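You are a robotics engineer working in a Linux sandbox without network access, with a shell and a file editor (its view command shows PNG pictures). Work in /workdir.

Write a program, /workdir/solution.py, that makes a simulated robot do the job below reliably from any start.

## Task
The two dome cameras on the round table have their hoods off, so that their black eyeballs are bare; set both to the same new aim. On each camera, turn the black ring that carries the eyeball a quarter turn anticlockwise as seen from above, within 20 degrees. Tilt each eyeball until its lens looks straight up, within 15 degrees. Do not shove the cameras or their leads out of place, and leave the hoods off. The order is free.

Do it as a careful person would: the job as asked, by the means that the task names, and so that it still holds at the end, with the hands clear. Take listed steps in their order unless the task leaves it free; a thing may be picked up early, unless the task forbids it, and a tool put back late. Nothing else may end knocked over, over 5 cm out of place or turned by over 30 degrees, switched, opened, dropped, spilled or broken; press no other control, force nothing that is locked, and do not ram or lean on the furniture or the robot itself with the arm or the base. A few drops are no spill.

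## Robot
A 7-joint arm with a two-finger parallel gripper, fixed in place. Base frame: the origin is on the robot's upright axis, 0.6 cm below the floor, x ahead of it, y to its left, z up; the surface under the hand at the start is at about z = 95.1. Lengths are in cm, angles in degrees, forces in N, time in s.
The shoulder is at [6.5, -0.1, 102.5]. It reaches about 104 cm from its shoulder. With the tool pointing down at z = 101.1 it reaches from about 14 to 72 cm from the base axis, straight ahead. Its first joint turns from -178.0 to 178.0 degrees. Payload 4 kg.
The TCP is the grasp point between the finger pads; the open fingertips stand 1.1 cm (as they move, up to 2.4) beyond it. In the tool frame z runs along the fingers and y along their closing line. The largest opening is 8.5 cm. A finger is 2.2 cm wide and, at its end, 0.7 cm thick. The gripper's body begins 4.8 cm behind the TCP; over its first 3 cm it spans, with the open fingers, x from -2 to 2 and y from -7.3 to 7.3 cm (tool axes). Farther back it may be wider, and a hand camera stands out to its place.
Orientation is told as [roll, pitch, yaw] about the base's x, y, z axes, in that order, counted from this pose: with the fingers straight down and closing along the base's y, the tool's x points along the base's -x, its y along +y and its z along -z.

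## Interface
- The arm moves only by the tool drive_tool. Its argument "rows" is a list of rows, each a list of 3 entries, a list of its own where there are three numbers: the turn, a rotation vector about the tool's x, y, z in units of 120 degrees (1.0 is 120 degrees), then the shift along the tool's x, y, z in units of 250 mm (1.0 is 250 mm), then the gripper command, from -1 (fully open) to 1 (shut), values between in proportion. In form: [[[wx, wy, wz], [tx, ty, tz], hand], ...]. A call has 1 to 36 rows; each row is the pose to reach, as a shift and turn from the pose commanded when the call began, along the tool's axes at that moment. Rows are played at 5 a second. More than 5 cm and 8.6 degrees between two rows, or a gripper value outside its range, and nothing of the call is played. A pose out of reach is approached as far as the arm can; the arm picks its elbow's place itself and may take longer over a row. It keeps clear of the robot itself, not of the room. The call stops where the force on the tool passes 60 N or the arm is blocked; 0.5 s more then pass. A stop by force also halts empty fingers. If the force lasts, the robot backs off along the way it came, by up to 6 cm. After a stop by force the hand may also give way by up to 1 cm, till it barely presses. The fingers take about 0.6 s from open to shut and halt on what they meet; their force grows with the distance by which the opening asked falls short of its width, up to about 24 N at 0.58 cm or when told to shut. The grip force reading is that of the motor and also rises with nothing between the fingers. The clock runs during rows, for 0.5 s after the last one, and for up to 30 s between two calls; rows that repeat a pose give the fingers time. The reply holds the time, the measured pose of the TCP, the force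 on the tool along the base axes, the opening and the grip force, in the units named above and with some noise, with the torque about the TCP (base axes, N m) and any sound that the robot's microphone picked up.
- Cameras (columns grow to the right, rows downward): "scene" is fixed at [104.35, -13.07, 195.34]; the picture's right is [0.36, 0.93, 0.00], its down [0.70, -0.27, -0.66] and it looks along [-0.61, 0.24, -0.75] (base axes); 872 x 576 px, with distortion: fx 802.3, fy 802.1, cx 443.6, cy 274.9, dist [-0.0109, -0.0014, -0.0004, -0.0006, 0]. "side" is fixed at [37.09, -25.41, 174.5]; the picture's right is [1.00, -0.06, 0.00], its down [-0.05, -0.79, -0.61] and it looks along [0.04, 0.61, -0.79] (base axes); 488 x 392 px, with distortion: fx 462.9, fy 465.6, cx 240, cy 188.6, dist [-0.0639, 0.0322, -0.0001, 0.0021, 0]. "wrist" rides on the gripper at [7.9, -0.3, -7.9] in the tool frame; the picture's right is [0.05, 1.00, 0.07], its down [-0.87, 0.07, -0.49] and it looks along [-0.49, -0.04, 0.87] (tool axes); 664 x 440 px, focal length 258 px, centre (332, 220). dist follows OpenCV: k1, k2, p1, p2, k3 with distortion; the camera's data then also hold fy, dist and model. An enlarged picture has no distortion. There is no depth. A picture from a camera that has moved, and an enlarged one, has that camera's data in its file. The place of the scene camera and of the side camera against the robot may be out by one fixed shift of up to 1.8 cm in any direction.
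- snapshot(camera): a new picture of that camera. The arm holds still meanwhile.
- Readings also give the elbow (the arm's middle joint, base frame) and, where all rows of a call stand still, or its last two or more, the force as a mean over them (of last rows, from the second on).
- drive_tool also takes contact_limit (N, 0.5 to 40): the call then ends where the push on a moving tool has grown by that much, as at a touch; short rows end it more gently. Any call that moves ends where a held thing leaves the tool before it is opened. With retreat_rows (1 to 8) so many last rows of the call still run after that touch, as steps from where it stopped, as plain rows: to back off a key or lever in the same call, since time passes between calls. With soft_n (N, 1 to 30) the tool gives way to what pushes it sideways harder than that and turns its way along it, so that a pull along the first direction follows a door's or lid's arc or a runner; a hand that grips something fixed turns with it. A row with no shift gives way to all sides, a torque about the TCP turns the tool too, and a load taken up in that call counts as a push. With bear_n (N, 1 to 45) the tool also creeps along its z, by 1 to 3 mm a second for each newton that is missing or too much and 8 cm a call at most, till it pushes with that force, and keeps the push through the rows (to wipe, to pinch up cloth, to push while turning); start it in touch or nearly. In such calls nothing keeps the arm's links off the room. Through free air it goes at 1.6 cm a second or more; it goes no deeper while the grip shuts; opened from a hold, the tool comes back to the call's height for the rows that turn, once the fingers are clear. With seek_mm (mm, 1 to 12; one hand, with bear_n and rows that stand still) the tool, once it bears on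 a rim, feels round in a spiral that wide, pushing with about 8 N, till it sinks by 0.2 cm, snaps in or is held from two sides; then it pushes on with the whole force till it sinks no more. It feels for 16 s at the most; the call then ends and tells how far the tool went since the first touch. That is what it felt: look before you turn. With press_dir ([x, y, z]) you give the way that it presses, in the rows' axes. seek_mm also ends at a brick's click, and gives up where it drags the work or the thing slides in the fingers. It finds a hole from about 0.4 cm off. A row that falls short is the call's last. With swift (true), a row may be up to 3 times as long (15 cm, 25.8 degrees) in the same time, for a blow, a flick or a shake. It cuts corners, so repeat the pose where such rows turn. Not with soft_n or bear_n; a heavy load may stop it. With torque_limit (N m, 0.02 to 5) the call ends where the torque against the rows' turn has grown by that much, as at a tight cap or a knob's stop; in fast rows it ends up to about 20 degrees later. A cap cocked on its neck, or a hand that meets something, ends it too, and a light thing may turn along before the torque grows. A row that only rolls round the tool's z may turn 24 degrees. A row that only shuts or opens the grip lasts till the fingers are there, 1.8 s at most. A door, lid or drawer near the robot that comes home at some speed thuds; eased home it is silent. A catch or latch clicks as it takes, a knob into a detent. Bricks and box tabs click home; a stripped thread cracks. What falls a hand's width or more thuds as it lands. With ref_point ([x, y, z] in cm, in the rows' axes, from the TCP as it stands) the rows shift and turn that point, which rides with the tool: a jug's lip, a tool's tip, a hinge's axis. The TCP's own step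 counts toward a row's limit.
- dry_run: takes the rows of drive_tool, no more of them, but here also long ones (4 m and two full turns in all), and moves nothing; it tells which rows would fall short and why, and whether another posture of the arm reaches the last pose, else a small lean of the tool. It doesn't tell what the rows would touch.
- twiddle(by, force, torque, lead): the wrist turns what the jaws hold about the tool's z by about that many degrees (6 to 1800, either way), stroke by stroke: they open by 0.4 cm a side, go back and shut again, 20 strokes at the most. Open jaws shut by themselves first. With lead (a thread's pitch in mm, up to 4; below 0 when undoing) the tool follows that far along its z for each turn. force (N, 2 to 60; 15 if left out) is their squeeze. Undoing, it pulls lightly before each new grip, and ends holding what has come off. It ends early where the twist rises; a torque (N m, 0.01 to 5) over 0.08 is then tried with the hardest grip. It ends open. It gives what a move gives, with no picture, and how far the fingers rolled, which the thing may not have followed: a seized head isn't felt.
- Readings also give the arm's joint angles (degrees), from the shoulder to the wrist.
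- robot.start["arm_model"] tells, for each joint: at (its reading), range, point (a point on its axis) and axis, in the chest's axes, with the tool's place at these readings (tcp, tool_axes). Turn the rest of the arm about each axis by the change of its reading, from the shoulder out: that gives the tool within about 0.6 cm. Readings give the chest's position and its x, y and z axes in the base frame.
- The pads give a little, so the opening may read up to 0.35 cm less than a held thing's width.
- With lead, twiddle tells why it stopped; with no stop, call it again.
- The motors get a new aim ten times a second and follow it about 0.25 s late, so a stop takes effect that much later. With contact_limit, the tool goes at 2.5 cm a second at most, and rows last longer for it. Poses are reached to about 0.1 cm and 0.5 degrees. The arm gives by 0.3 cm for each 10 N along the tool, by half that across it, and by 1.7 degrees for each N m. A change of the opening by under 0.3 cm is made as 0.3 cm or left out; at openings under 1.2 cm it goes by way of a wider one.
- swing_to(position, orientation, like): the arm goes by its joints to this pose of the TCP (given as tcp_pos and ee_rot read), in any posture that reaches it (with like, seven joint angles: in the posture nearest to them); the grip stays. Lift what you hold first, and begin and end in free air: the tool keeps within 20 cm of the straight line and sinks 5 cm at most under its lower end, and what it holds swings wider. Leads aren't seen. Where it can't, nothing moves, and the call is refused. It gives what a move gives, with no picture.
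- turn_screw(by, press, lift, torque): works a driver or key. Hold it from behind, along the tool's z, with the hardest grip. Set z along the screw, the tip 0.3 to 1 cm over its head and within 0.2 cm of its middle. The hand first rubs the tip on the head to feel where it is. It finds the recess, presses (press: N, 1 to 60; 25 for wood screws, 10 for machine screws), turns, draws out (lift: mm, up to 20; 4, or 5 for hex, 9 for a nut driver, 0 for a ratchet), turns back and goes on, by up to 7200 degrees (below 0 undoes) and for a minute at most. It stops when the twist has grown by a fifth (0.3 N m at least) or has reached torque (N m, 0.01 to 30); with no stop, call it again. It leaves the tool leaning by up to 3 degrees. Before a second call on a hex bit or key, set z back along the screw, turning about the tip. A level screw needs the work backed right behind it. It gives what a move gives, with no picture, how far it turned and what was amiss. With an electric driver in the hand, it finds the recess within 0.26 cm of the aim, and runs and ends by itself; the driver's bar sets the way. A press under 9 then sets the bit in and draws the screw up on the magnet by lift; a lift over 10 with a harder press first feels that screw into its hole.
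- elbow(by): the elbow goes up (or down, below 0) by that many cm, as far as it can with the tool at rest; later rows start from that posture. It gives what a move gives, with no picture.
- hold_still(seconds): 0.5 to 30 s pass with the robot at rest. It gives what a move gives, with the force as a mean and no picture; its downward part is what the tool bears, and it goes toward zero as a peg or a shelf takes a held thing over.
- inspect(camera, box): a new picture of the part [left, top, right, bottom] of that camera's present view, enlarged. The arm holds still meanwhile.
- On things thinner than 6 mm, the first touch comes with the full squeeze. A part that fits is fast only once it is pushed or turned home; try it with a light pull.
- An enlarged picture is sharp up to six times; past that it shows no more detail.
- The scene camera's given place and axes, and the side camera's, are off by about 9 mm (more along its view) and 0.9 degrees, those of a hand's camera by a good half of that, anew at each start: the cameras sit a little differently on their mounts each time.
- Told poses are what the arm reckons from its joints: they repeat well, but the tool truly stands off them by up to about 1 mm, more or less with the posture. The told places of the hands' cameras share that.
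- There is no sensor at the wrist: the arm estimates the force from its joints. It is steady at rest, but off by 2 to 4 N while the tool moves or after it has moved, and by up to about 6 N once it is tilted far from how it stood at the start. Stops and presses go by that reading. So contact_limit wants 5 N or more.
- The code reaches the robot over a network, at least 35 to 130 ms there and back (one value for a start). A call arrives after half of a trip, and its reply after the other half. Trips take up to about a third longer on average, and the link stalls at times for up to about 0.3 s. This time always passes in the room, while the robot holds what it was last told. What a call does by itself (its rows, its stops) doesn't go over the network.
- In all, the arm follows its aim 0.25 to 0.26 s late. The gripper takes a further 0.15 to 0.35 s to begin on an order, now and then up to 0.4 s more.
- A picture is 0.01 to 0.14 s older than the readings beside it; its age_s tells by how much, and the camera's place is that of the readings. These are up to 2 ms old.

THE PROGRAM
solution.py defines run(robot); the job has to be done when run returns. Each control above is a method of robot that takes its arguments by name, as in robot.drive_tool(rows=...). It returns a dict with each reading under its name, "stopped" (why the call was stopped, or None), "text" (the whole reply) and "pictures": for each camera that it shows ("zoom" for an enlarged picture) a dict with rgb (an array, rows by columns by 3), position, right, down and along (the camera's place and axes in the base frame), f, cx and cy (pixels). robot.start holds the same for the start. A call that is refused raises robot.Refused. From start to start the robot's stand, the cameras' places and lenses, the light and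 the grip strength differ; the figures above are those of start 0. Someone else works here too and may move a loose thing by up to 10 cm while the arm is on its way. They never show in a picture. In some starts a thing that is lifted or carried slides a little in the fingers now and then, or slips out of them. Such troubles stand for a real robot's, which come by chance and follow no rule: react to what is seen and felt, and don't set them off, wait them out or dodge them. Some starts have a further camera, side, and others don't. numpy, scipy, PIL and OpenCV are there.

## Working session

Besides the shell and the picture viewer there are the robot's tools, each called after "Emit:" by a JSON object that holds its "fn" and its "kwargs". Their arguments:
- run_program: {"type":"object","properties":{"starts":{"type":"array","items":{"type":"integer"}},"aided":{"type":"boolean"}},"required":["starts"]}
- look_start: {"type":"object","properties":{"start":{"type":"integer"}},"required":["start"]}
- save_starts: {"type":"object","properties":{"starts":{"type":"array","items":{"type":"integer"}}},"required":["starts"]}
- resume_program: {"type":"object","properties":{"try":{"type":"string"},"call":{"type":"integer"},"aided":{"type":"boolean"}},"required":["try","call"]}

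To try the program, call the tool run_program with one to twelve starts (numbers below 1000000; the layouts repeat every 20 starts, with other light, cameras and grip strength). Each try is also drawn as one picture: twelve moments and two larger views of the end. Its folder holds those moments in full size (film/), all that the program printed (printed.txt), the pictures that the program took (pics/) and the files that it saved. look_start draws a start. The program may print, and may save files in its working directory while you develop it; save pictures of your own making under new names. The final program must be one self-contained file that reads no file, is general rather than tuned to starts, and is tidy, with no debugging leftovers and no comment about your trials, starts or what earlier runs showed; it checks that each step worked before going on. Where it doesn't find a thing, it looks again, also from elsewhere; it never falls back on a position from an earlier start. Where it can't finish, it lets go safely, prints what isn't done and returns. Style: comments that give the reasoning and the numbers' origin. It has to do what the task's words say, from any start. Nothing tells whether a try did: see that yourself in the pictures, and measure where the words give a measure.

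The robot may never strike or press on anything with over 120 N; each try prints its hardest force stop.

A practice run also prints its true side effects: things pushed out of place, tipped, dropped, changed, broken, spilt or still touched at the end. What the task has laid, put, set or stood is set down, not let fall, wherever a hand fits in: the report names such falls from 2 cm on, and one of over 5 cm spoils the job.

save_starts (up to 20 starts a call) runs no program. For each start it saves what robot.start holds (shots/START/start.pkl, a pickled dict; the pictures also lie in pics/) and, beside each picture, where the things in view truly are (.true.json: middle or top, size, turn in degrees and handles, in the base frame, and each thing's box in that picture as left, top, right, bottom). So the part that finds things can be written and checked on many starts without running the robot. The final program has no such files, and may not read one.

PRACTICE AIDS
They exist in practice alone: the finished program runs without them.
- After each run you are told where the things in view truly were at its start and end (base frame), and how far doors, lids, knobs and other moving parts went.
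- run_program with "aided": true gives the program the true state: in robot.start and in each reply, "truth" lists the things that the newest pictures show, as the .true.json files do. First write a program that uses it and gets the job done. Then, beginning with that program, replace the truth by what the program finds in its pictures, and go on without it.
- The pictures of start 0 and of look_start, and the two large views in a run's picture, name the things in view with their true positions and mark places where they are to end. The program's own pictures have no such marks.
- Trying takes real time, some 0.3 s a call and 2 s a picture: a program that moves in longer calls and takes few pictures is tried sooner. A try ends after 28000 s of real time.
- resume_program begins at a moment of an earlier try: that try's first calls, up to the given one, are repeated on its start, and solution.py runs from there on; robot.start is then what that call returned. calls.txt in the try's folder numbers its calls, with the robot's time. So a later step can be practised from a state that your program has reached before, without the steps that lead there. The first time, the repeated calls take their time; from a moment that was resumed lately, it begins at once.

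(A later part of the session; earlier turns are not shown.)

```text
truly, parts that move: second dome camera eyeball turns from 0 (shut) to 75 (open) degrees: 40 at the start, 4.4 to 40 on the way, 4.4 at the end; second dome camera pan ring turns from -175 (shut) to 175 (open) degrees: -0 at the start, -0 to 89.8 on the way, 89.8 at the end; first dome camera eyeball turns from 0 (shut) to 75 (open) degrees: 40 at the start, 4.4 to 40 on the way, 4.4 at the end; first dome camera pan ring turns from -175 (shut) to 175 (open) degrees: 0 at the start, -0.2 to 91.7 on the way, 91.7 at the end; second dome camera lens barrel turns from -175 (shut) to 175 (open) degrees: -128.4 at the start, -128.4 to -128.4 on the way, -128.4 at the end; second dome camera reset button slides from 0 (shut) to 1 (open) mm: -0 at the start, -0 to -0 on the way, -0 at the end; first dome camera lens barrel turns from -175 (shut) to 175 (open) degrees: -134.9 at the start, -134.9 to -134.9 on the way, -134.9 at the end; first dome camera reset button slides from 0 (shut) to 1 (open) mm: -0 at the start, -0 to -0 on the way, -0 at the end
Done: dome camera at (39, 16), ring turned by 89 degrees, lens 4 degrees from straight up.
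Done: dome camera at (59, 9), ring turned by 90 degrees, lens 5 degrees from straight up.

start 31343: the program ran to its end; ended at 173 s after 94 calls; force stops 0; side effects: none; picture: runs/020_start31343/film.png
truly, at the start (base frame, cm): second dome camera eyeball middle [37.0, 14.3, 99.9], turned to 40.0 degrees (shut 0.0, open 75.0); second dome camera pan ring middle [37.0, 14.3, 96.9], turned to 0.0 degrees (shut -175.0, open 175.0); first dome camera eyeball middle [56.3, 6.2, 99.9], turned to 40.0 degrees (shut 0.0, open 75.0); first dome camera pan ring middle [56.3, 6.2, 96.9], turned to 0.0 degrees (shut -175.0, open 175.0); quick start guide middle [24.0, 34.0, 95.1], its own corners [[27.5, 39.1, 95.0], [19.9, 38.6, 95.0], [20.6, 28.8, 95.0], [28.2, 29.4, 95.0]], 100% lying open; star key middle [34.5, 33.2, 95.2], turned -56.0 degrees; second dome camera lens barrel middle [37.2, 16.0, 102.0], turned to 23.3 degrees (shut -175.0, open 175.0); second camera lead middle [27.2, 12.5, 95.3]; second dome camera hood middle [34.5, 51.2, 98.8], turned -128.0 degrees; second dome camera middle [37.0, 14.3, 95.8], turned 176.0 degrees; drill template middle [45.3, 30.3, 95.0], its own corners [[50.9, 37.4, 95.1], [37.9, 35.3, 95.0], [39.8, 23.3, 95.0], [52.8, 25.4, 95.0]], 100% lying open; second camera lead splitter middle [31.5, 3.9, 95.5], turned 71.0 degrees; second camera network tail middle [38.9, 4.3, 95.6]; second camera power tail middle [37.0, 2.1, 95.5]; second camera network socket middle [46.4, 6.6, 96.1], turned 100.0 degrees; second camera power socket middle [42.9, 2.7, 95.5], turned 107.0 degrees
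truly, at the end (base frame, cm): second dome camera eyeball middle [37.0, 14.4, 99.9], turned to 0.8 degrees (shut 0.0, open 75.0); second dome camera pan ring middle [37.0, 14.4, 96.9], turned to 89.7 degrees (shut -175.0, open 175.0); first dome camera eyeball middle [56.4, 6.3, 99.9], turned to 3.2 degrees (shut 0.0, open 75.0); first dome camera pan ring middle [56.4, 6.3, 96.9], turned to 89.9 degrees (shut -175.0, open 175.0); first dome camera lens barrel middle [56.2, 6.3, 102.6], turned to -52.7 degrees (shut -175.0, open 175.0); second dome camera lens barrel middle [37.0, 14.4, 102.6], turned to 23.3 degrees (shut -175.0, open 175.0); second camera network socket middle [46.4, 6.6, 96.1], turned 100.0 degrees; first dome camera middle [56.4, 6.3, 95.8], turned 175.0 degrees; second camera power socket middle [42.9, 2.7, 95.5], turned 107.0 degrees; second camera network tail middle [38.9, 4.3, 95.6]; second dome camera reset button middle [39.0, 18.0, 96.4], slid to -0.0 (shut 0.0, open 0.1); second dome camera middle [37.0, 14.4, 95.8], turned 176.0 degrees; second camera power tail middle [37.0, 2.1, 95.5]; first camera network socket middle [62.7, 22.8, 96.0], turned -92.0 degrees; first camera power socket middle [65.5, 20.3, 95.5], turned -90.0 degrees; second camera lead splitter middle [31.5, 3.9, 95.5], turned 71.0 degrees
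truly, parts that move: second dome camera eyeball turns from 0 (shut) to 75 (open) degrees: 40 at the start, 0.8 to 40 on the way, 0.8 at the end; second dome camera pan ring turns from -175 (shut) to 175 (open) degrees: 0 at the start, 0 to 89.7 on the way, 89.7 at the end; first dome camera eyeball turns from 0 (shut) to 75 (open) degrees: 40 at the start, 3 to 40 on the way, 3.2 at the end; first dome camera pan ring turns from -175 (shut) to 175 (open) degrees: 0 at the start, 0 to 89.9 on the way, 89.9 at the end; second dome camera lens barrel turns from -175 (shut) to 175 (open) degrees: 23.3 at the start, 23.3 to 23.3 on the way, 23.3 at the end; second dome camera reset button slides from 0 (shut) to 1 (open) mm: -0 at the start, -0 to -0 on the way, -0 at the end; first dome camera lens barrel turns from -175 (shut) to 175 (open) degrees: -52.7 at the start, -52.7 to -52.7 on the way, -52.7 at the end; first dome camera reset button slides from 0 (shut) to 1 (open) mm: -0 at the start, -0 to -0 on the way, -0 at the end
Done: dome camera at (37, 14), ring turned by 90 degrees, lens 1 degrees from straight up.
Done: dome camera at (56, 6), ring turned by 90 degrees, lens 3 degrees from straight up.

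start 31444: the program ran to its end; ended at 169 s after 88 calls; force stops 0; side effects: none; picture: runs/020_start31444/film.png
truly, at the start (base frame, cm): second dome camera eyeball middle [34.6, 20.3, 98.5], turned to 40.0 degrees (shut 0.0, open 75.0); second dome camera pan ring middle [34.6, 20.3, 95.4], turned to 0.0 degrees (shut -175.0, open 175.0); first dome camera eyeball middle [54.3, 13.3, 98.5], turned to 40.0 degrees (shut 0.0, open 75.0); first dome camera pan ring middle [54.3, 13.3, 95.4], turned to 0.0 degrees (shut -175.0, open 175.0); second dome camera lens barrel middle [34.6, 22.0, 100.6], turned to 22.8 degrees (shut -175.0, open 175.0); first dome camera lens barrel middle [54.3, 15.1, 100.6], turned to -160.1 degrees (shut -175.0, open 175.0); second camera network socket middle [38.1, 13.4, 95.0], turned 169.0 degrees; second camera power socket middle [41.0, 8.9, 94.0], turned 111.0 degrees; second dome camera middle [34.6, 20.3, 94.3], turned 179.0 degrees; second camera network tail middle [36.3, 8.9, 94.6]; first dome camera middle [54.3, 13.3, 94.3], turned 179.0 degrees; second camera power tail middle [35.2, 7.9, 94.0]; first dome camera reset button middle [58.4, 13.6, 95.0], slid to -0.0 (shut 0.0, open 0.1); second camera lead splitter middle [29.5, 9.5, 94.0], turned 71.0 degrees; second camera lead middle [24.9, 18.1, 93.9]; drill template middle [42.0, 36.8, 93.6], its own corners [[47.2, 44.2, 93.6], [34.3, 41.4, 93.6], [36.9, 29.5, 93.6], [49.8, 32.2, 93.6]], 100% lying open
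truly, at the end (base frame, cm): second dome camera eyeball middle [34.7, 20.2, 98.5], turned to 1.7 degrees (shut 0.0, open 75.0); second dome camera pan ring middle [34.7, 20.2, 95.4], turned to 91.1 degrees (shut -175.0, open 175.0); first dome camera eyeball middle [54.4, 13.3, 98.5], turned to 3.1 degrees (shut 0.0, open 75.0); first dome camera pan ring middle [54.4, 13.3, 95.4], turned to 89.7 degrees (shut -175.0, open 175.0); first dome camera lens barrel middle [54.2, 13.4, 101.2], turned to -160.1 degrees (shut -175.0, open 175.0); second dome camera lens barrel middle [34.6, 20.2, 101.2], turned to 22.8 degrees (shut -175.0, open 175.0); first dome camera middle [54.4, 13.3, 94.3], turned 179.0 degrees; second camera network socket middle [38.1, 13.3, 95.0], turned 169.0 degrees; first dome camera reset button middle [58.4, 13.6, 95.0], slid to -0.0 (shut 0.0, open 0.1); second camera power socket middle [41.0, 8.8, 94.0], turned 112.0 degrees; second camera network tail middle [36.3, 8.8, 94.7]; second dome camera middle [34.7, 20.2, 94.3], turned 179.0 degrees; second camera power tail middle [35.2, 7.8, 94.0]; first camera network socket middle [59.7, 30.2, 94.6], turned -89.0 degrees; first camera power socket middle [62.6, 27.8, 94.0], turned -87.0 degrees; second camera lead splitter middle [29.5, 9.4, 94.0], turned 71.0 degrees
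truly, parts that move: second dome camera eyeball turns from 0 (shut) to 75 (open) degrees: 40 at the start, 1.7 to 40.1 on the way, 1.7 at the end; second dome camera pan ring turns from -175 (shut) to 175 (open) degrees: 0 at the start, 0 to 91.1 on the way, 91.1 at the end; first dome camera eyeball turns from 0 (shut) to 75 (open) degrees: 40 at the start, 3 to 40.1 on the way, 3.1 at the end; first dome camera pan ring turns from -175 (shut) to 175 (open) degrees: 0 at the start, 0 to 89.7 on the way, 89.7 at the end; second dome camera lens barrel turns from -175 (shut) to 175 (open) degrees: 22.8 at the start, 22.8 to 22.8 on the way, 22.8 at the end; first dome camera lens barrel turns from -175 (shut) to 175 (open) degrees: -160.1 at the start, -160.1 to -160.1 on the way, -160.1 at the end; first dome camera reset button slides from 0 (shut) to 1 (open) mm: -0 at the start, -0 to -0 on the way, -0 at the end; second dome camera reset button slides from 0 (shut) to 1 (open) mm: -0 at the start, -0 to -0 on the way, -0 at the end
Done: dome camera at (35, 20), ring turned by 90 degrees, lens 2 degrees from straight up.
Done: dome camera at (54, 13), ring turned by 90 degrees, lens 2 degrees from straight up.

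start 31545: the program ran to its end; ended at 167 s after 88 calls; force stops 0; side effects: none; picture: runs/020_start31545/film.png
truly, at the start (base frame, cm): second dome camera eyeball middle [30.1, 24.3, 98.5], turned to 40.0 degrees (shut 0.0, open 75.0); second dome camera pan ring middle [30.1, 24.3, 95.4], turned to 0.0 degrees (shut -175.0, open 175.0); first dome camera eyeball middle [50.5, 20.1, 98.5], turned to 40.0 degrees (shut 0.0, open 75.0); first dome camera pan ring middle [50.5, 20.1, 95.4], turned to 0.0 degrees (shut -175.0, open 175.0); second dome camera lens barrel middle [29.9, 26.0, 100.6], turned to 144.0 degrees (shut -175.0, open 175.0); first dome camera lens barrel middle [50.3, 21.8, 100.6], turned to 160.3 degrees (shut -175.0, open 175.0); second camera network socket middle [38.0, 20.1, 94.6], turned -175.0 degrees; second dome camera middle [30.1, 24.3, 94.3], turned -173.0 degrees; second camera network tail middle [34.2, 14.4, 94.1]; second camera power tail middle [32.3, 12.4, 94.0]; second camera power socket middle [38.1, 14.2, 94.0], turned 117.0 degrees; second camera lead splitter middle [26.4, 13.0, 94.0], turned 81.0 degrees; second camera lead middle [20.7, 20.7, 93.9]; first dome camera middle [50.5, 20.1, 94.3], turned -173.0 degrees; drill template middle [35.2, 41.7, 93.6], its own corners [[39.3, 49.7, 93.6], [26.9, 45.1, 93.6], [31.1, 33.7, 93.6], [43.5, 38.2, 93.6]], 100% lying open; first camera network socket middle [53.6, 37.5, 94.6], turned -81.0 degrees
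truly, at the end (base frame, cm): second dome camera eyeball middle [30.1, 24.3, 98.5], turned to 2.7 degrees (shut 0.0, open 75.0); second dome camera pan ring middle [30.1, 24.3, 95.4], turned to 89.6 degrees (shut -175.0, open 175.0); first dome camera eyeball middle [50.6, 20.1, 98.5], turned to 3.4 degrees (shut 0.0, open 75.0); first dome camera pan ring middle [50.6, 20.1, 95.4], turned to 89.3 degrees (shut -175.0, open 175.0); first dome camera lens barrel middle [50.4, 20.1, 101.2], turned to 160.3 degrees (shut -175.0, open 175.0); second dome camera lens barrel middle [30.0, 24.3, 101.2], turned to 144.0 degrees (shut -175.0, open 175.0); second camera network socket middle [38.0, 20.1, 94.6], turned -175.0 degrees; first dome camera middle [50.6, 20.1, 94.3], turned -173.0 degrees; second camera power socket middle [38.1, 14.2, 94.0], turned 117.0 degrees; second camera network tail middle [34.2, 14.4, 94.1]; second dome camera reset button middle [31.4, 28.2, 95.0], slid to -0.0 (shut 0.0, open 0.1); second dome camera middle [30.1, 24.3, 94.3], turned -173.0 degrees; second camera power tail middle [32.3, 12.4, 94.0]; first camera network socket middle [53.6, 37.5, 94.6], turned -81.0 degrees; first camera power socket middle [56.8, 35.5, 94.0], turned -79.0 degrees; first camera lead middle [63.8, 25.9, 93.9]
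truly, parts that move: second dome camera eyeball turns from 0 (shut) to 75 (open) degrees: 40 at the start, 2.7 to 40 on the way, 2.7 at the end; second dome camera pan ring turns from -175 (shut) to 175 (open) degrees: 0 at the start, 0 to 89.6 on the way, 89.6 at the end; first dome camera eyeball turns from 0 (shut) to 75 (open) degrees: 40 at the start, 3 to 40 on the way, 3.4 at the end; first dome camera pan ring turns from -175 (shut) to 175 (open) degrees: 0 at the start, 0 to 89.3 on the way, 89.3 at the end; second dome camera lens barrel turns from -175 (shut) to 175 (open) degrees: 144 at the start, 144 to 144 on the way, 144 at the end; first dome camera lens barrel turns from -175 (shut) to 175 (open) degrees: 160.3 at the start, 160.3 to 160.3 on the way, 160.3 at the end; second dome camera reset button slides from 0 (shut) to 1 (open) mm: -0 at the start, -0 to -0 on the way, -0 at the end; first dome camera reset button slides from 0 (shut) to 1 (open) mm: -0 at the start, -0 to -0 on the way, -0 at the end
Done: dome camera at (30, 24), ring turned by 90 degrees, lens 2 degrees from straight up.
Done: dome camera at (51, 20), ring turned by 90 degrees, lens 4 degrees from straight up.

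start 31646: the program ran to its end; ended at 163 s after 91 calls; force stops 0; side effects: none; picture: runs/020_start31646/film.png
truly, at the start (base frame, cm): second dome camera eyeball middle [65.4, 20.7, 98.9], turned to 40.0 degrees (shut 0.0, open 75.0); second dome camera pan ring middle [65.4, 20.7, 95.9], turned to 0.0 degrees (shut -175.0, open 175.0); first dome camera eyeball middle [45.9, 28.2, 98.9], turned to 40.0 degrees (shut 0.0, open 75.0); first dome camera pan ring middle [45.9, 28.2, 95.9], turned to 0.0 degrees (shut -175.0, open 175.0); first dome camera lens barrel middle [45.8, 26.5, 101.0], turned to -168.8 degrees (shut -175.0, open 175.0); first camera network socket middle [40.0, 11.4, 95.0], turned 90.0 degrees; first camera power socket middle [37.3, 13.9, 94.5], turned 92.0 degrees; first camera network tail middle [31.4, 13.0, 94.6]; first camera power tail middle [30.7, 14.4, 94.4]; gland nut middle [42.8, 5.0, 95.0], turned -116.0 degrees; first camera lead middle [31.9, 24.5, 94.3]; gland bag middle [45.4, 4.1, 95.2]; mounting screw middle [34.0, 5.1, 94.4], turned -104.0 degrees; first camera lead splitter middle [26.4, 17.8, 94.5], turned 13.0 degrees; cable gland middle [45.5, 3.7, 95.1], turned -116.0 degrees; wall anchor middle [34.0, 4.2, 94.5], turned 79.0 degrees
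truly, at the end (base frame, cm): second dome camera eyeball middle [65.3, 20.7, 98.9], turned to 2.7 degrees (shut 0.0, open 75.0); second dome camera pan ring middle [65.3, 20.7, 95.9], turned to 90.3 degrees (shut -175.0, open 175.0); first dome camera eyeball middle [45.9, 28.2, 98.9], turned to 3.8 degrees (shut 0.0, open 75.0); first dome camera pan ring middle [45.9, 28.2, 95.9], turned to 90.2 degrees (shut -175.0, open 175.0); first dome camera lens barrel middle [46.1, 28.2, 101.6], turned to -168.8 degrees (shut -175.0, open 175.0); second dome camera lens barrel middle [65.5, 20.7, 101.6], turned to 118.4 degrees (shut -175.0, open 175.0); first camera network socket middle [40.0, 11.4, 95.0], turned 90.0 degrees; gland bag middle [45.4, 4.1, 95.2]; cable gland middle [45.5, 3.7, 95.1], turned -116.0 degrees; gland nut middle [42.8, 5.0, 95.0], turned -116.0 degrees; first camera power socket middle [37.3, 13.9, 94.5], turned 92.0 degrees; second dome camera reset button middle [63.6, 17.0, 95.4], slid to -0.0 (shut 0.0, open 0.1); first dome camera middle [45.9, 28.2, 94.8], turned -2.0 degrees; drill template middle [57.5, 4.4, 94.0], its own corners [[52.2, -2.8, 94.1], [65.2, -0.3, 94.0], [62.9, 11.6, 94.0], [49.9, 9.2, 94.0]], 100% lying open; second camera network socket middle [59.5, 26.4, 95.1], turned 4.0 degrees; first camera network tail middle [31.4, 13.0, 94.6]
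truly, parts that move: second dome camera eyeball turns from 0 (shut) to 75 (open) degrees: 40 at the start, 2.7 to 40 on the way, 2.7 at the end; second dome camera pan ring turns from -175 (shut) to 175 (open) degrees: 0 at the start, -1.7 to 90.3 on the way, 90.3 at the end; first dome camera eyeball turns from 0 (shut) to 75 (open) degrees: 40 at the start, 3.5 to 40.1 on the way, 3.8 at the end; first dome camera pan ring turns from -175 (shut) to 175 (open) degrees: 0 at the start, 0 to 90.2 on the way, 90.2 at the end; first dome camera lens barrel turns from -175 (shut) to 175 (open) degrees: -168.8 at the start, -168.8 to -168.8 on the way, -168.8 at the end; first dome camera reset button slides from 0 (shut) to 1 (open) mm: -0 at the start, -0 to -0 on the way, -0 at the end; second dome camera lens barrel turns from -175 (shut) to 175 (open) degrees: 118.4 at the start, 118.4 to 118.4 on the way, 118.4 at the end; second dome camera reset button slides from 0 (shut) to 1 (open) mm: -0 at the start, -0 to -0 on the way, -0 at the end
Done: dome camera at (46, 28), ring turned by 90 degrees, lens 3 degrees from straight up.
Done: dome camera at (65, 21), ring turned by 90 degrees, lens 2 degrees from straight up.

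start 31747: the program ran to its end; ended at 220 s after 108 calls; force stops 0; side effects: none; picture: runs/020_start31747/film.png
truly, at the start (base frame, cm): second dome camera eyeball middle [33.3, 19.5, 99.3], turned to 40.0 degrees (shut 0.0, open 75.0); second dome camera pan ring middle [33.3, 19.5, 96.2], turned to -0.0 degrees (shut -175.0, open 175.0); first dome camera eyeball middle [52.9, 12.0, 99.3], turned to 40.0 degrees (shut 0.0, open 75.0); first dome camera pan ring middle [52.9, 12.0, 96.2], turned to 0.0 degrees (shut -175.0, open 175.0); second dome camera lens barrel middle [33.4, 21.2, 101.3], turned to 124.8 degrees (shut -175.0, open 175.0); quick start guide middle [19.8, 38.8, 94.4], its own corners [[23.0, 44.1, 94.4], [15.5, 43.3, 94.4], [16.5, 33.5, 94.4], [24.0, 34.3, 94.4]], 100% lying open; star key middle [29.8, 36.3, 94.5], turned -98.0 degrees; second camera lead middle [23.5, 17.4, 94.7]; second dome camera hood middle [28.6, 51.4, 98.2], turned 134.0 degrees; second dome camera middle [33.3, 19.5, 95.1], turned 178.0 degrees; drill template middle [41.2, 35.8, 94.4], its own corners [[46.5, 43.0, 94.4], [33.5, 40.5, 94.4], [35.8, 28.6, 94.4], [48.8, 31.0, 94.4]], 100% lying open; second camera lead splitter middle [27.8, 9.0, 94.9], turned 72.0 degrees; second camera network tail middle [34.8, 10.1, 94.9]; second camera network socket middle [40.9, 14.7, 95.4], turned 118.0 degrees; second camera power tail middle [33.6, 7.3, 94.8]; second camera power socket middle [39.3, 8.1, 94.9], turned 109.0 degrees
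truly, at the end (base frame, cm): second dome camera eyeball middle [33.3, 19.5, 99.3], turned to 3.7 degrees (shut 0.0, open 75.0); second dome camera pan ring middle [33.3, 19.5, 96.2], turned to 89.3 degrees (shut -175.0, open 175.0); first dome camera eyeball middle [52.9, 12.0, 99.3], turned to 2.8 degrees (shut 0.0, open 75.0); first dome camera pan ring middle [52.9, 12.0, 96.2], turned to 89.1 degrees (shut -175.0, open 175.0); first dome camera lens barrel middle [52.8, 12.0, 102.0], turned to 67.2 degrees (shut -175.0, open 175.0); second dome camera lens barrel middle [33.1, 19.5, 102.0], turned to 124.8 degrees (shut -175.0, open 175.0); first dome camera middle [52.9, 12.0, 95.1], turned 179.0 degrees; second camera network socket middle [40.9, 14.7, 95.4], turned 118.0 degrees; second camera power socket middle [39.3, 8.1, 94.9], turned 109.0 degrees; second dome camera reset button middle [35.2, 23.1, 95.8], slid to -0.0 (shut 0.0, open 0.1); second camera network tail middle [34.8, 10.1, 94.9]; second dome camera middle [33.3, 19.5, 95.1], turned 178.0 degrees; first camera network socket middle [58.7, 28.8, 95.4], turned -90.0 degrees; second camera power tail middle [33.6, 7.3, 94.8]; first camera power socket middle [61.7, 26.3, 94.9], turned -88.0 degrees; first camera lead middle [66.8, 15.7, 94.7]
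truly, parts that move: second dome camera eyeball turns from 0 (shut) to 75 (open) degrees: 40 at the start, 3.6 to 40.1 on the way, 3.7 at the end; second dome camera pan ring turns from -175 (shut) to 175 (open) degrees: -0 at the start, -0 to 89.3 on the way, 89.3 at the end; first dome camera eyeball turns from 0 (shut) to 75 (open) degrees: 40 at the start, 2.7 to 40.1 on the way, 2.8 at the end; first dome camera pan ring turns from -175 (shut) to 175 (open) degrees: 0 at the start, -0.2 to 89.1 on the way, 89.1 at the end; second dome camera lens barrel turns from -175 (shut) to 175 (open) degrees: 124.8 at the start, 124.8 to 124.8 on the way, 124.8 at the end; second dome camera reset button slides from 0 (shut) to 1 (open) mm: -0 at the start, -0 to -0 on the way, -0 at the end; second dome camera second hood screw turns from 0 (shut) to 1260 (open) degrees: 0 at the start, 0 to 0 on the way, 0 at the end; first dome camera lens barrel turns from -175 (shut) to 175 (open) degrees: 67.2 at the start, 67.2 to 67.2 on the way, 67.2 at the end
Done: dome camera at (33, 19), ring turned by 89 degrees, lens 4 degrees from straight up.
Done: dome camera at (53, 12), ring turned by 90 degrees, lens 4 degrees from straight up.

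start 31848: the program ran to its end; ended at 184 s after 97 calls; force stops 0; side effects: none; picture: runs/020_start31848/film.png
truly, at the start (base frame, cm): second dome camera eyeball middle [40.0, -4.6, 100.2], turned to 40.0 degrees (shut 0.0, open 75.0); second dome camera pan ring middle [40.0, -4.6, 97.1], turned to 0.0 degrees (shut -175.0, open 175.0); first dome camera eyeball middle [51.2, -22.2, 100.2], turned to 40.0 degrees (shut 0.0, open 75.0); first dome camera pan ring middle [51.2, -22.2, 97.1], turned to 0.0 degrees (shut -175.0, open 175.0); second dome camera lens barrel middle [41.1, -3.2, 102.3], turned to -172.5 degrees (shut -175.0, open 175.0); second dome camera reset button middle [43.7, -2.8, 96.7], slid to -0.0 (shut 0.0, open 0.1); second dome camera middle [40.0, -4.6, 96.0], turned 141.0 degrees; second camera lead middle [30.9, -0.3, 95.6]; second camera lead splitter middle [29.4, -9.7, 95.8], turned 36.0 degrees; second camera network tail middle [35.9, -14.5, 95.8]; second camera network socket middle [43.5, -15.0, 96.3], turned 116.0 degrees; second camera power tail middle [33.1, -14.4, 95.7]; second camera power socket middle [38.1, -17.3, 95.7], turned 71.0 degrees; first dome camera lens barrel middle [52.3, -20.9, 102.3], turned to -57.8 degrees (shut -175.0, open 175.0); star key middle [47.0, 13.0, 95.5], turned -127.0 degrees; drill template middle [56.1, 3.8, 95.3], its own corners [[64.7, 6.4, 95.3], [52.8, 12.2, 95.3], [47.5, 1.2, 95.3], [59.3, -4.6, 95.3]], 100% lying open
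truly, at the end (base frame, cm): second dome camera eyeball middle [40.1, -4.4, 100.2], turned to 0.7 degrees (shut 0.0, open 75.0); second dome camera pan ring middle [40.1, -4.4, 97.1], turned to 89.8 degrees (shut -175.0, open 175.0); first dome camera eyeball middle [51.3, -22.2, 100.2], turned to 2.7 degrees (shut 0.0, open 75.0); first dome camera pan ring middle [51.3, -22.2, 97.1], turned to 89.4 degrees (shut -175.0, open 175.0); first dome camera lens barrel middle [51.2, -22.2, 102.9], turned to -57.8 degrees (shut -175.0, open 175.0); second dome camera lens barrel middle [40.1, -4.4, 102.9], turned to -172.5 degrees (shut -175.0, open 175.0); second camera network socket middle [43.5, -15.0, 96.3], turned 116.0 degrees; first dome camera middle [51.3, -22.2, 96.0], turned 141.0 degrees; first dome camera reset button middle [54.7, -24.5, 96.7], slid to -0.0 (shut 0.0, open 0.1); second camera power socket middle [38.1, -17.3, 95.7], turned 71.0 degrees; second camera network tail middle [35.9, -14.5, 95.8]; second dome camera reset button middle [43.8, -2.6, 96.7], slid to -0.0 (shut 0.0, open 0.1); second dome camera middle [40.1, -4.4, 96.0], turned 141.0 degrees; second camera power tail middle [33.1, -14.4, 95.7]; first camera network socket middle [65.9, -12.3, 96.3], turned -127.0 degrees; first camera power socket middle [66.8, -16.0, 95.7], turned -125.0 degrees
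truly, parts that move: second dome camera eyeball turns from 0 (shut) to 75 (open) degrees: 40 at the start, 0.7 to 40 on the way, 0.7 at the end; second dome camera pan ring turns from -175 (shut) to 175 (open) degrees: 0 at the start, 0 to 89.8 on the way, 89.8 at the end; first dome camera eyeball turns from 0 (shut) to 75 (open) degrees: 40 at the start, 2.7 to 40 on the way, 2.7 at the end; first dome camera pan ring turns from -175 (shut) to 175 (open) degrees: 0 at the start, 0 to 89.4 on the way, 89.4 at the end; second dome camera lens barrel turns from -175 (shut) to 175 (open) degrees: -172.5 at the start, -172.5 to -172.5 on the way, -172.5 at the end; second dome camera reset button slides from 0 (shut) to 1 (open) mm: -0 at the start, -0 to -0 on the way, -0 at the end; first dome camera lens barrel turns from -175 (shut) to 175 (open) degrees: -57.8 at the start, -57.8 to -57.8 on the way, -57.8 at the end; first dome camera reset button slides from 0 (shut) to 1 (open) mm: -0 at the start, -0 to -0 on the way, -0 at the end
Done: dome camera at (41, -5), ring turned by 90 degrees, lens 1 degrees from straight up.
Done: dome camera at (51, -22), ring turned by 90 degrees, lens 4 degrees from straight up.

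start 31949: the program ran to its end; ended at 175 s after 88 calls; force stops 0; side effects: none; picture: runs/020_start31949/film.png
truly, at the start (base frame, cm): second dome camera eyeball middle [34.5, 22.4, 98.6], turned to 40.0 degrees (shut 0.0, open 75.0); second dome camera pan ring middle [34.5, 22.4, 95.5], turned to -0.0 degrees (shut -175.0, open 175.0); first dome camera eyeball middle [54.3, 15.8, 98.6], turned to 40.0 degrees (shut 0.0, open 75.0); first dome camera pan ring middle [54.3, 15.8, 95.5], turned to 0.0 degrees (shut -175.0, open 175.0); second camera power tail middle [35.3, 9.9, 94.1]; second camera network tail middle [36.1, 11.5, 94.6]; second camera power socket middle [41.1, 10.9, 94.1], turned 111.0 degrees; second camera lead splitter middle [29.5, 11.5, 94.1], turned 73.0 degrees; second camera network socket middle [38.9, 16.7, 94.8], turned 157.0 degrees; first dome camera lens barrel middle [54.3, 17.5, 100.6], turned to -0.0 degrees (shut -175.0, open 175.0); large recorder power button middle [26.4, -37.4, 90.9], slid to -0.0 (shut 0.0, open 0.2); second dome camera lens barrel middle [34.4, 24.1, 100.6], turned to 162.6 degrees (shut -175.0, open 175.0); first dome camera middle [54.3, 15.8, 94.4], turned -180.0 degrees; second camera lead middle [24.8, 19.9, 93.9]; second dome camera middle [34.5, 22.4, 94.4], turned -180.0 degrees; first dome camera reset button middle [58.4, 16.2, 95.0], slid to -0.0 (shut 0.0, open 0.1)
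truly, at the end (base frame, cm): second dome camera eyeball middle [34.4, 22.4, 98.6], turned to 3.4 degrees (shut 0.0, open 75.0); second dome camera pan ring middle [34.4, 22.4, 95.5], turned to 89.3 degrees (shut -175.0, open 175.0); first dome camera eyeball middle [54.4, 15.7, 98.6], turned to 6.7 degrees (shut 0.0, open 75.0); first dome camera pan ring middle [54.4, 15.7, 95.5], turned to 89.9 degrees (shut -175.0, open 175.0); first dome camera lens barrel middle [54.1, 15.7, 101.2], turned to -0.0 degrees (shut -175.0, open 175.0); second dome camera lens barrel middle [34.3, 22.4, 101.2], turned to 162.6 degrees (shut -175.0, open 175.0); second camera network socket middle [38.9, 16.7, 94.8], turned 156.0 degrees; first dome camera middle [54.4, 15.7, 94.4], turned 180.0 degrees; first dome camera reset button middle [58.5, 16.0, 95.0], slid to -0.0 (shut 0.0, open 0.1); second camera power socket middle [41.1, 10.9, 94.1], turned 111.0 degrees; second camera network tail middle [36.1, 11.5, 94.6]; second dome camera middle [34.4, 22.4, 94.4], turned -179.0 degrees; second camera power tail middle [35.3, 9.9, 94.1]; first camera network socket middle [59.4, 32.8, 94.6], turned -88.0 degrees; second camera lead splitter middle [29.5, 11.5, 94.1], turned 73.0 degrees; first camera power socket middle [62.3, 30.5, 94.1], turned -86.0 degrees
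truly, parts that move: second dome camera eyeball turns from 0 (shut) to 75 (open) degrees: 40 at the start, 3.4 to 40 on the way, 3.4 at the end; second dome camera pan ring turns from -175 (shut) to 175 (open) degrees: -0 at the start, -0 to 89.3 on the way, 89.3 at the end; first dome camera eyeball turns from 0 (shut) to 75 (open) degrees: 40 at the start, 6.4 to 40 on the way, 6.7 at the end; first dome camera pan ring turns from -175 (shut) to 175 (open) degrees: 0 at the start, 0 to 89.9 on the way, 89.9 at the end; first dome camera lens barrel turns from -175 (shut) to 175 (open) degrees: -0 at the start, -0 to -0 on the way, -0 at the end; large recorder power button slides from 0 (shut) to 2 (open) mm: -0 at the start, -0 to -0 on the way, -0 at the end; second dome camera lens barrel turns from -175 (shut) to 175 (open) degrees: 162.6 at the start, 162.6 to 162.6 on the way, 162.6 at the end; first dome camera reset button slides from 0 (shut) to 1 (open) mm: -0 at the start, -0 to -0 on the way, -0 at the end
Done: dome camera at (35, 22), ring turned by 89 degrees, lens 2 degrees from straight up.
Done: dome camera at (54, 16), ring turned by 90 degrees, lens 6 degrees from straight up.
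```

```bash
cd /workdir && md5sum main.py solution.py && wc -l solution.py && grep -n "open(\|np.load\|pickle\|imwrite\|\.save(" solution.py
```

```text
a85e5b84380122e9bf2e11277086ee73  main.py
a85e5b84380122e9bf2e11277086ee73  solution.py
719 solution.py
```

Emit:
{"fn": "run_program", "kwargs": {"starts": [32050,32151,32252,32353,32454,32555,32656,32757,32858,32959]}}

```text
start 32050: the program ran to its end; ended at 182 s after 89 calls; force stops 0; side effects: none; picture: runs/021_start32050/film.png
truly, at the start (base frame, cm): second dome camera eyeball middle [39.3, 10.1, 99.8], turned to 40.0 degrees (shut 0.0, open 75.0); second dome camera pan ring middle [39.3, 10.1, 96.7], turned to 0.0 degrees (shut -175.0, open 175.0); first dome camera eyeball middle [58.3, 1.3, 99.8], turned to 40.0 degrees (shut 0.0, open 75.0); first dome camera pan ring middle [58.3, 1.3, 96.7], turned to 0.0 degrees (shut -175.0, open 175.0); second dome camera lens barrel middle [39.5, 11.8, 101.8], turned to -168.9 degrees (shut -175.0, open 175.0); second dome camera middle [39.3, 10.1, 95.6], turned 174.0 degrees; second camera lead middle [29.4, 8.8, 95.1]; second camera lead splitter middle [33.1, -0.1, 95.3], turned 67.0 degrees; star key middle [36.8, 27.7, 95.0], turned -89.0 degrees; second camera network socket middle [46.3, 3.1, 95.9], turned 138.0 degrees; second camera network tail middle [40.5, -1.0, 95.7]; second camera power tail middle [38.7, -2.2, 95.3]; quick start guide middle [27.1, 30.3, 94.9], its own corners [[30.8, 35.3, 94.8], [23.2, 35.1, 94.9], [23.5, 25.3, 94.8], [31.1, 25.5, 94.8]], 100% lying open; drill template middle [48.3, 25.8, 94.9], its own corners [[54.1, 32.7, 94.9], [41.0, 31.1, 94.8], [42.4, 19.0, 94.9], [55.5, 20.6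, 94.8]], 100% lying open; first dome camera lens barrel middle [58.5, 3.0, 101.8], turned to 26.8 degrees (shut -175.0, open 175.0); second camera power socket middle [44.5, -1.9, 95.3], turned 105.0 degrees
truly, at the end (base frame, cm): second dome camera eyeball middle [39.4, 9.9, 99.8], turned to 2.3 degrees (shut 0.0, open 75.0); second dome camera pan ring middle [39.4, 9.9, 96.7], turned to 89.9 degrees (shut -175.0, open 175.0); first dome camera eyeball middle [58.2, 1.3, 99.8], turned to 2.8 degrees (shut 0.0, open 75.0); first dome camera pan ring middle [58.2, 1.3, 96.7], turned to 90.3 degrees (shut -175.0, open 175.0); first dome camera lens barrel middle [58.1, 1.3, 102.5], turned to 26.8 degrees (shut -175.0, open 175.0); second dome camera lens barrel middle [39.3, 10.0, 102.5], turned to -168.9 degrees (shut -175.0, open 175.0); second camera network socket middle [46.3, 3.1, 95.9], turned 138.0 degrees; first dome camera middle [58.2, 1.3, 95.6], turned 174.0 degrees; second camera power socket middle [44.5, -1.9, 95.3], turned 105.0 degrees; first dome camera reset button middle [62.3, 1.2, 96.2], slid to -0.0 (shut 0.0, open 0.1); second camera network tail middle [40.5, -1.0, 95.7]; second dome camera middle [39.4, 9.9, 95.6], turned 174.0 degrees; second camera power tail middle [38.7, -2.2, 95.3]; second camera lead splitter middle [33.1, -0.1, 95.3], turned 67.0 degrees; first camera network socket middle [65.3, 17.6, 95.8], turned -94.0 degrees; first camera power socket middle [68.1, 15.0, 95.3], turned -92.0 degrees
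truly, parts that move: second dome camera eyeball turns from 0 (shut) to 75 (open) degrees: 40 at the start, 2.1 to 40 on the way, 2.3 at the end; second dome camera pan ring turns from -175 (shut) to 175 (open) degrees: 0 at the start, 0 to 89.9 on the way, 89.9 at the end; first dome camera eyeball turns from 0 (shut) to 75 (open) degrees: 40 at the start, 2.8 to 40 on the way, 2.8 at the end; first dome camera pan ring turns from -175 (shut) to 175 (open) degrees: 0 at the start, 0 to 90.3 on the way, 90.3 at the end; second dome camera lens barrel turns from -175 (shut) to 175 (open) degrees: -168.9 at the start, -168.9 to -168.9 on the way, -168.9 at the end; first dome camera lens barrel turns from -175 (shut) to 175 (open) degrees: 26.8 at the start, 26.8 to 26.8 on the way, 26.8 at the end; second dome camera reset button slides from 0 (shut) to 1 (open) mm: -0 at the start, -0 to -0 on the way, -0 at the end; first dome camera reset button slides from 0 (shut) to 1 (open) mm: -0 at the start, -0 to -0 on the way, -0 at the end
Done: dome camera at (39, 10), ring turned by 89 degrees, lens 3 degrees from straight up.
Done: dome camera at (58, 1), ring turned by 90 degrees, lens 3 degrees from straight up.

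start 32151: the program ran to its end; ended at 173 s after 93 calls; force stops 0; side effects: none; picture: runs/021_start32151/film.png
truly, at the start (base frame, cm): second dome camera eyeball middle [39.6, 17.2, 99.9], turned to 40.0 degrees (shut 0.0, open 75.0); second dome camera pan ring middle [39.6, 17.2, 96.8], turned to -0.0 degrees (shut -175.0, open 175.0); first dome camera eyeball middle [59.3, 10.4, 99.9], turned to 40.0 degrees (shut 0.0, open 75.0); first dome camera pan ring middle [59.3, 10.4, 96.8], turned to 0.0 degrees (shut -175.0, open 175.0); second dome camera lens barrel middle [39.6, 18.9, 101.9], turned to -45.3 degrees (shut -175.0, open 175.0); star key middle [35.4, 33.3, 95.1], turned -81.0 degrees; quick start guide middle [25.4, 36.1, 95.0], its own corners [[28.4, 41.4, 94.9], [20.9, 40.4, 95.0], [22.2, 30.7, 94.9], [29.8, 31.7, 94.9]], 100% lying open; second dome camera reset button middle [41.3, 20.9, 96.3], slid to -0.0 (shut 0.0, open 0.1); drill template middle [46.8, 33.8, 95.0], its own corners [[51.9, 41.2, 95.0], [39.1, 38.3, 94.9], [41.8, 26.4, 95.0], [54.6, 29.3, 94.9]], 100% lying open; second dome camera middle [39.6, 17.2, 95.7], turned 180.0 degrees; second dome camera hood middle [42.3, 49.5, 98.8], turned 123.0 degrees; second camera lead middle [29.8, 14.8, 95.2]; second camera network socket middle [46.7, 12.0, 96.0], turned 130.0 degrees; gland bag middle [59.0, 34.5, 96.2]; second camera lead splitter middle [34.3, 6.4, 95.4], turned 73.0 degrees; cable gland middle [58.9, 34.9, 96.0], turned 67.0 degrees
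truly, at the end (base frame, cm): second dome camera eyeball middle [39.6, 17.1, 99.9], turned to 5.4 degrees (shut 0.0, open 75.0); second dome camera pan ring middle [39.6, 17.1, 96.8], turned to 90.4 degrees (shut -175.0, open 175.0); first dome camera eyeball middle [59.3, 10.2, 99.9], turned to 6.5 degrees (shut 0.0, open 75.0); first dome camera pan ring middle [59.3, 10.2, 96.8], turned to 89.9 degrees (shut -175.0, open 175.0); first dome camera lens barrel middle [59.0, 10.2, 102.5], turned to 144.0 degrees (shut -175.0, open 175.0); second dome camera lens barrel middle [39.4, 17.1, 102.5], turned to -45.3 degrees (shut -175.0, open 175.0); second camera network socket middle [46.7, 12.0, 96.0], turned 130.0 degrees; second camera power socket middle [46.0, 5.9, 95.4], turned 111.0 degrees; second camera network tail middle [41.6, 7.0, 95.7]; first dome camera middle [59.3, 10.2, 95.7], turned 179.0 degrees; second dome camera reset button middle [41.4, 20.8, 96.3], slid to -0.0 (shut 0.0, open 0.1); second dome camera middle [39.6, 17.1, 95.7], turned 179.0 degrees; second camera power tail middle [40.2, 4.9, 95.4]; first dome camera reset button middle [63.4, 10.5, 96.3], slid to -0.0 (shut 0.0, open 0.1); second camera lead splitter middle [34.3, 6.4, 95.4], turned 73.0 degrees; second camera lead middle [29.8, 14.8, 95.2]
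truly, parts that move: second dome camera eyeball turns from 0 (shut) to 75 (open) degrees: 40 at the start, 5.4 to 40 on the way, 5.4 at the end; second dome camera pan ring turns from -175 (shut) to 175 (open) degrees: -0 at the start, -0 to 90.4 on the way, 90.4 at the end; first dome camera eyeball turns from 0 (shut) to 75 (open) degrees: 40 at the start, 6.4 to 40 on the way, 6.5 at the end; first dome camera pan ring turns from -175 (shut) to 175 (open) degrees: 0 at the start, 0 to 89.9 on the way, 89.9 at the end; second dome camera lens barrel turns from -175 (shut) to 175 (open) degrees: -45.3 at the start, -45.3 to -45.3 on the way, -45.3 at the end; second dome camera reset button slides from 0 (shut) to 1 (open) mm: -0 at the start, -0 to -0 on the way, -0 at the end; second dome camera second hood screw turns from 0 (shut) to 1260 (open) degrees: 0 at the start, 0 to 0 on the way, 0 at the end; first dome camera lens barrel turns from -175 (shut) to 175 (open) degrees: 144 at the start, 144 to 144 on the way, 144 at the end
Done: dome camera at (40, 17), ring turned by 90 degrees, lens 8 degrees from straight up.
Done: dome camera at (59, 10), ring turned by 90 degrees, lens 6 degrees from straight up.

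start 32252: the program ran to its end; ended at 177 s after 88 calls; force stops 0; side effects: none; picture: runs/021_start32252/film.png
truly, at the start (base frame, cm): second dome camera eyeball middle [36.2, 17.0, 99.2], turned to 40.0 degrees (shut 0.0, open 75.0); second dome camera pan ring middle [36.2, 17.0, 96.1], turned to 0.0 degrees (shut -175.0, open 175.0); first dome camera eyeball middle [55.7, 9.4, 99.2], turned to 40.0 degrees (shut 0.0, open 75.0); first dome camera pan ring middle [55.7, 9.4, 96.1], turned to 0.0 degrees (shut -175.0, open 175.0); second dome camera lens barrel middle [36.3, 18.7, 101.2], turned to 112.0 degrees (shut -175.0, open 175.0); first dome camera lens barrel middle [55.7, 11.1, 101.2], turned to 83.3 degrees (shut -175.0, open 175.0); second dome camera middle [36.2, 17.0, 95.0], turned 177.0 degrees; second camera network socket middle [44.6, 10.9, 95.3], turned 123.0 degrees; second camera network tail middle [38.1, 6.8, 95.0]; drill template middle [44.2, 33.2, 94.3], its own corners [[49.6, 40.4, 94.3], [36.7, 38.1, 94.2], [38.8, 26.1, 94.2], [51.8, 28.4, 94.2]], 100% lying open; second camera power socket middle [42.2, 5.6, 94.7], turned 108.0 degrees; second camera power tail middle [36.5, 4.9, 94.7]; second camera lead middle [26.4, 15.1, 94.5]; second camera lead splitter middle [30.6, 6.6, 94.7], turned 71.0 degrees; first dome camera middle [55.7, 9.4, 95.0], turned 177.0 degrees; gland bag middle [57.0, 33.2, 95.6]
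truly, at the end (base frame, cm): second dome camera eyeball middle [36.3, 17.1, 99.2], turned to 3.6 degrees (shut 0.0, open 75.0); second dome camera pan ring middle [36.3, 17.1, 96.1], turned to 89.3 degrees (shut -175.0, open 175.0); first dome camera eyeball middle [55.7, 9.3, 99.2], turned to 3.9 degrees (shut 0.0, open 75.0); first dome camera pan ring middle [55.7, 9.3, 96.1], turned to 89.2 degrees (shut -175.0, open 175.0); first dome camera lens barrel middle [55.6, 9.3, 101.8], turned to 83.3 degrees (shut -175.0, open 175.0); second dome camera lens barrel middle [36.2, 17.1, 101.8], turned to 112.0 degrees (shut -175.0, open 175.0); second camera network socket middle [44.6, 10.9, 95.3], turned 123.0 degrees; first dome camera middle [55.7, 9.3, 95.0], turned 177.0 degrees; first dome camera reset button middle [59.8, 9.5, 95.6], slid to -0.0 (shut 0.0, open 0.1); second camera power socket middle [42.2, 5.6, 94.7], turned 108.0 degrees; second camera network tail middle [38.1, 6.8, 95.0]; second dome camera middle [36.3, 17.1, 95.0], turned 178.0 degrees; second camera power tail middle [36.5, 4.9, 94.7]; first camera network socket middle [61.7, 26.0, 95.2], turned -91.0 degrees; first camera power socket middle [64.6, 23.6, 94.7], turned -89.0 degrees; second camera lead splitter middle [30.6, 6.6, 94.7], turned 72.0 degrees
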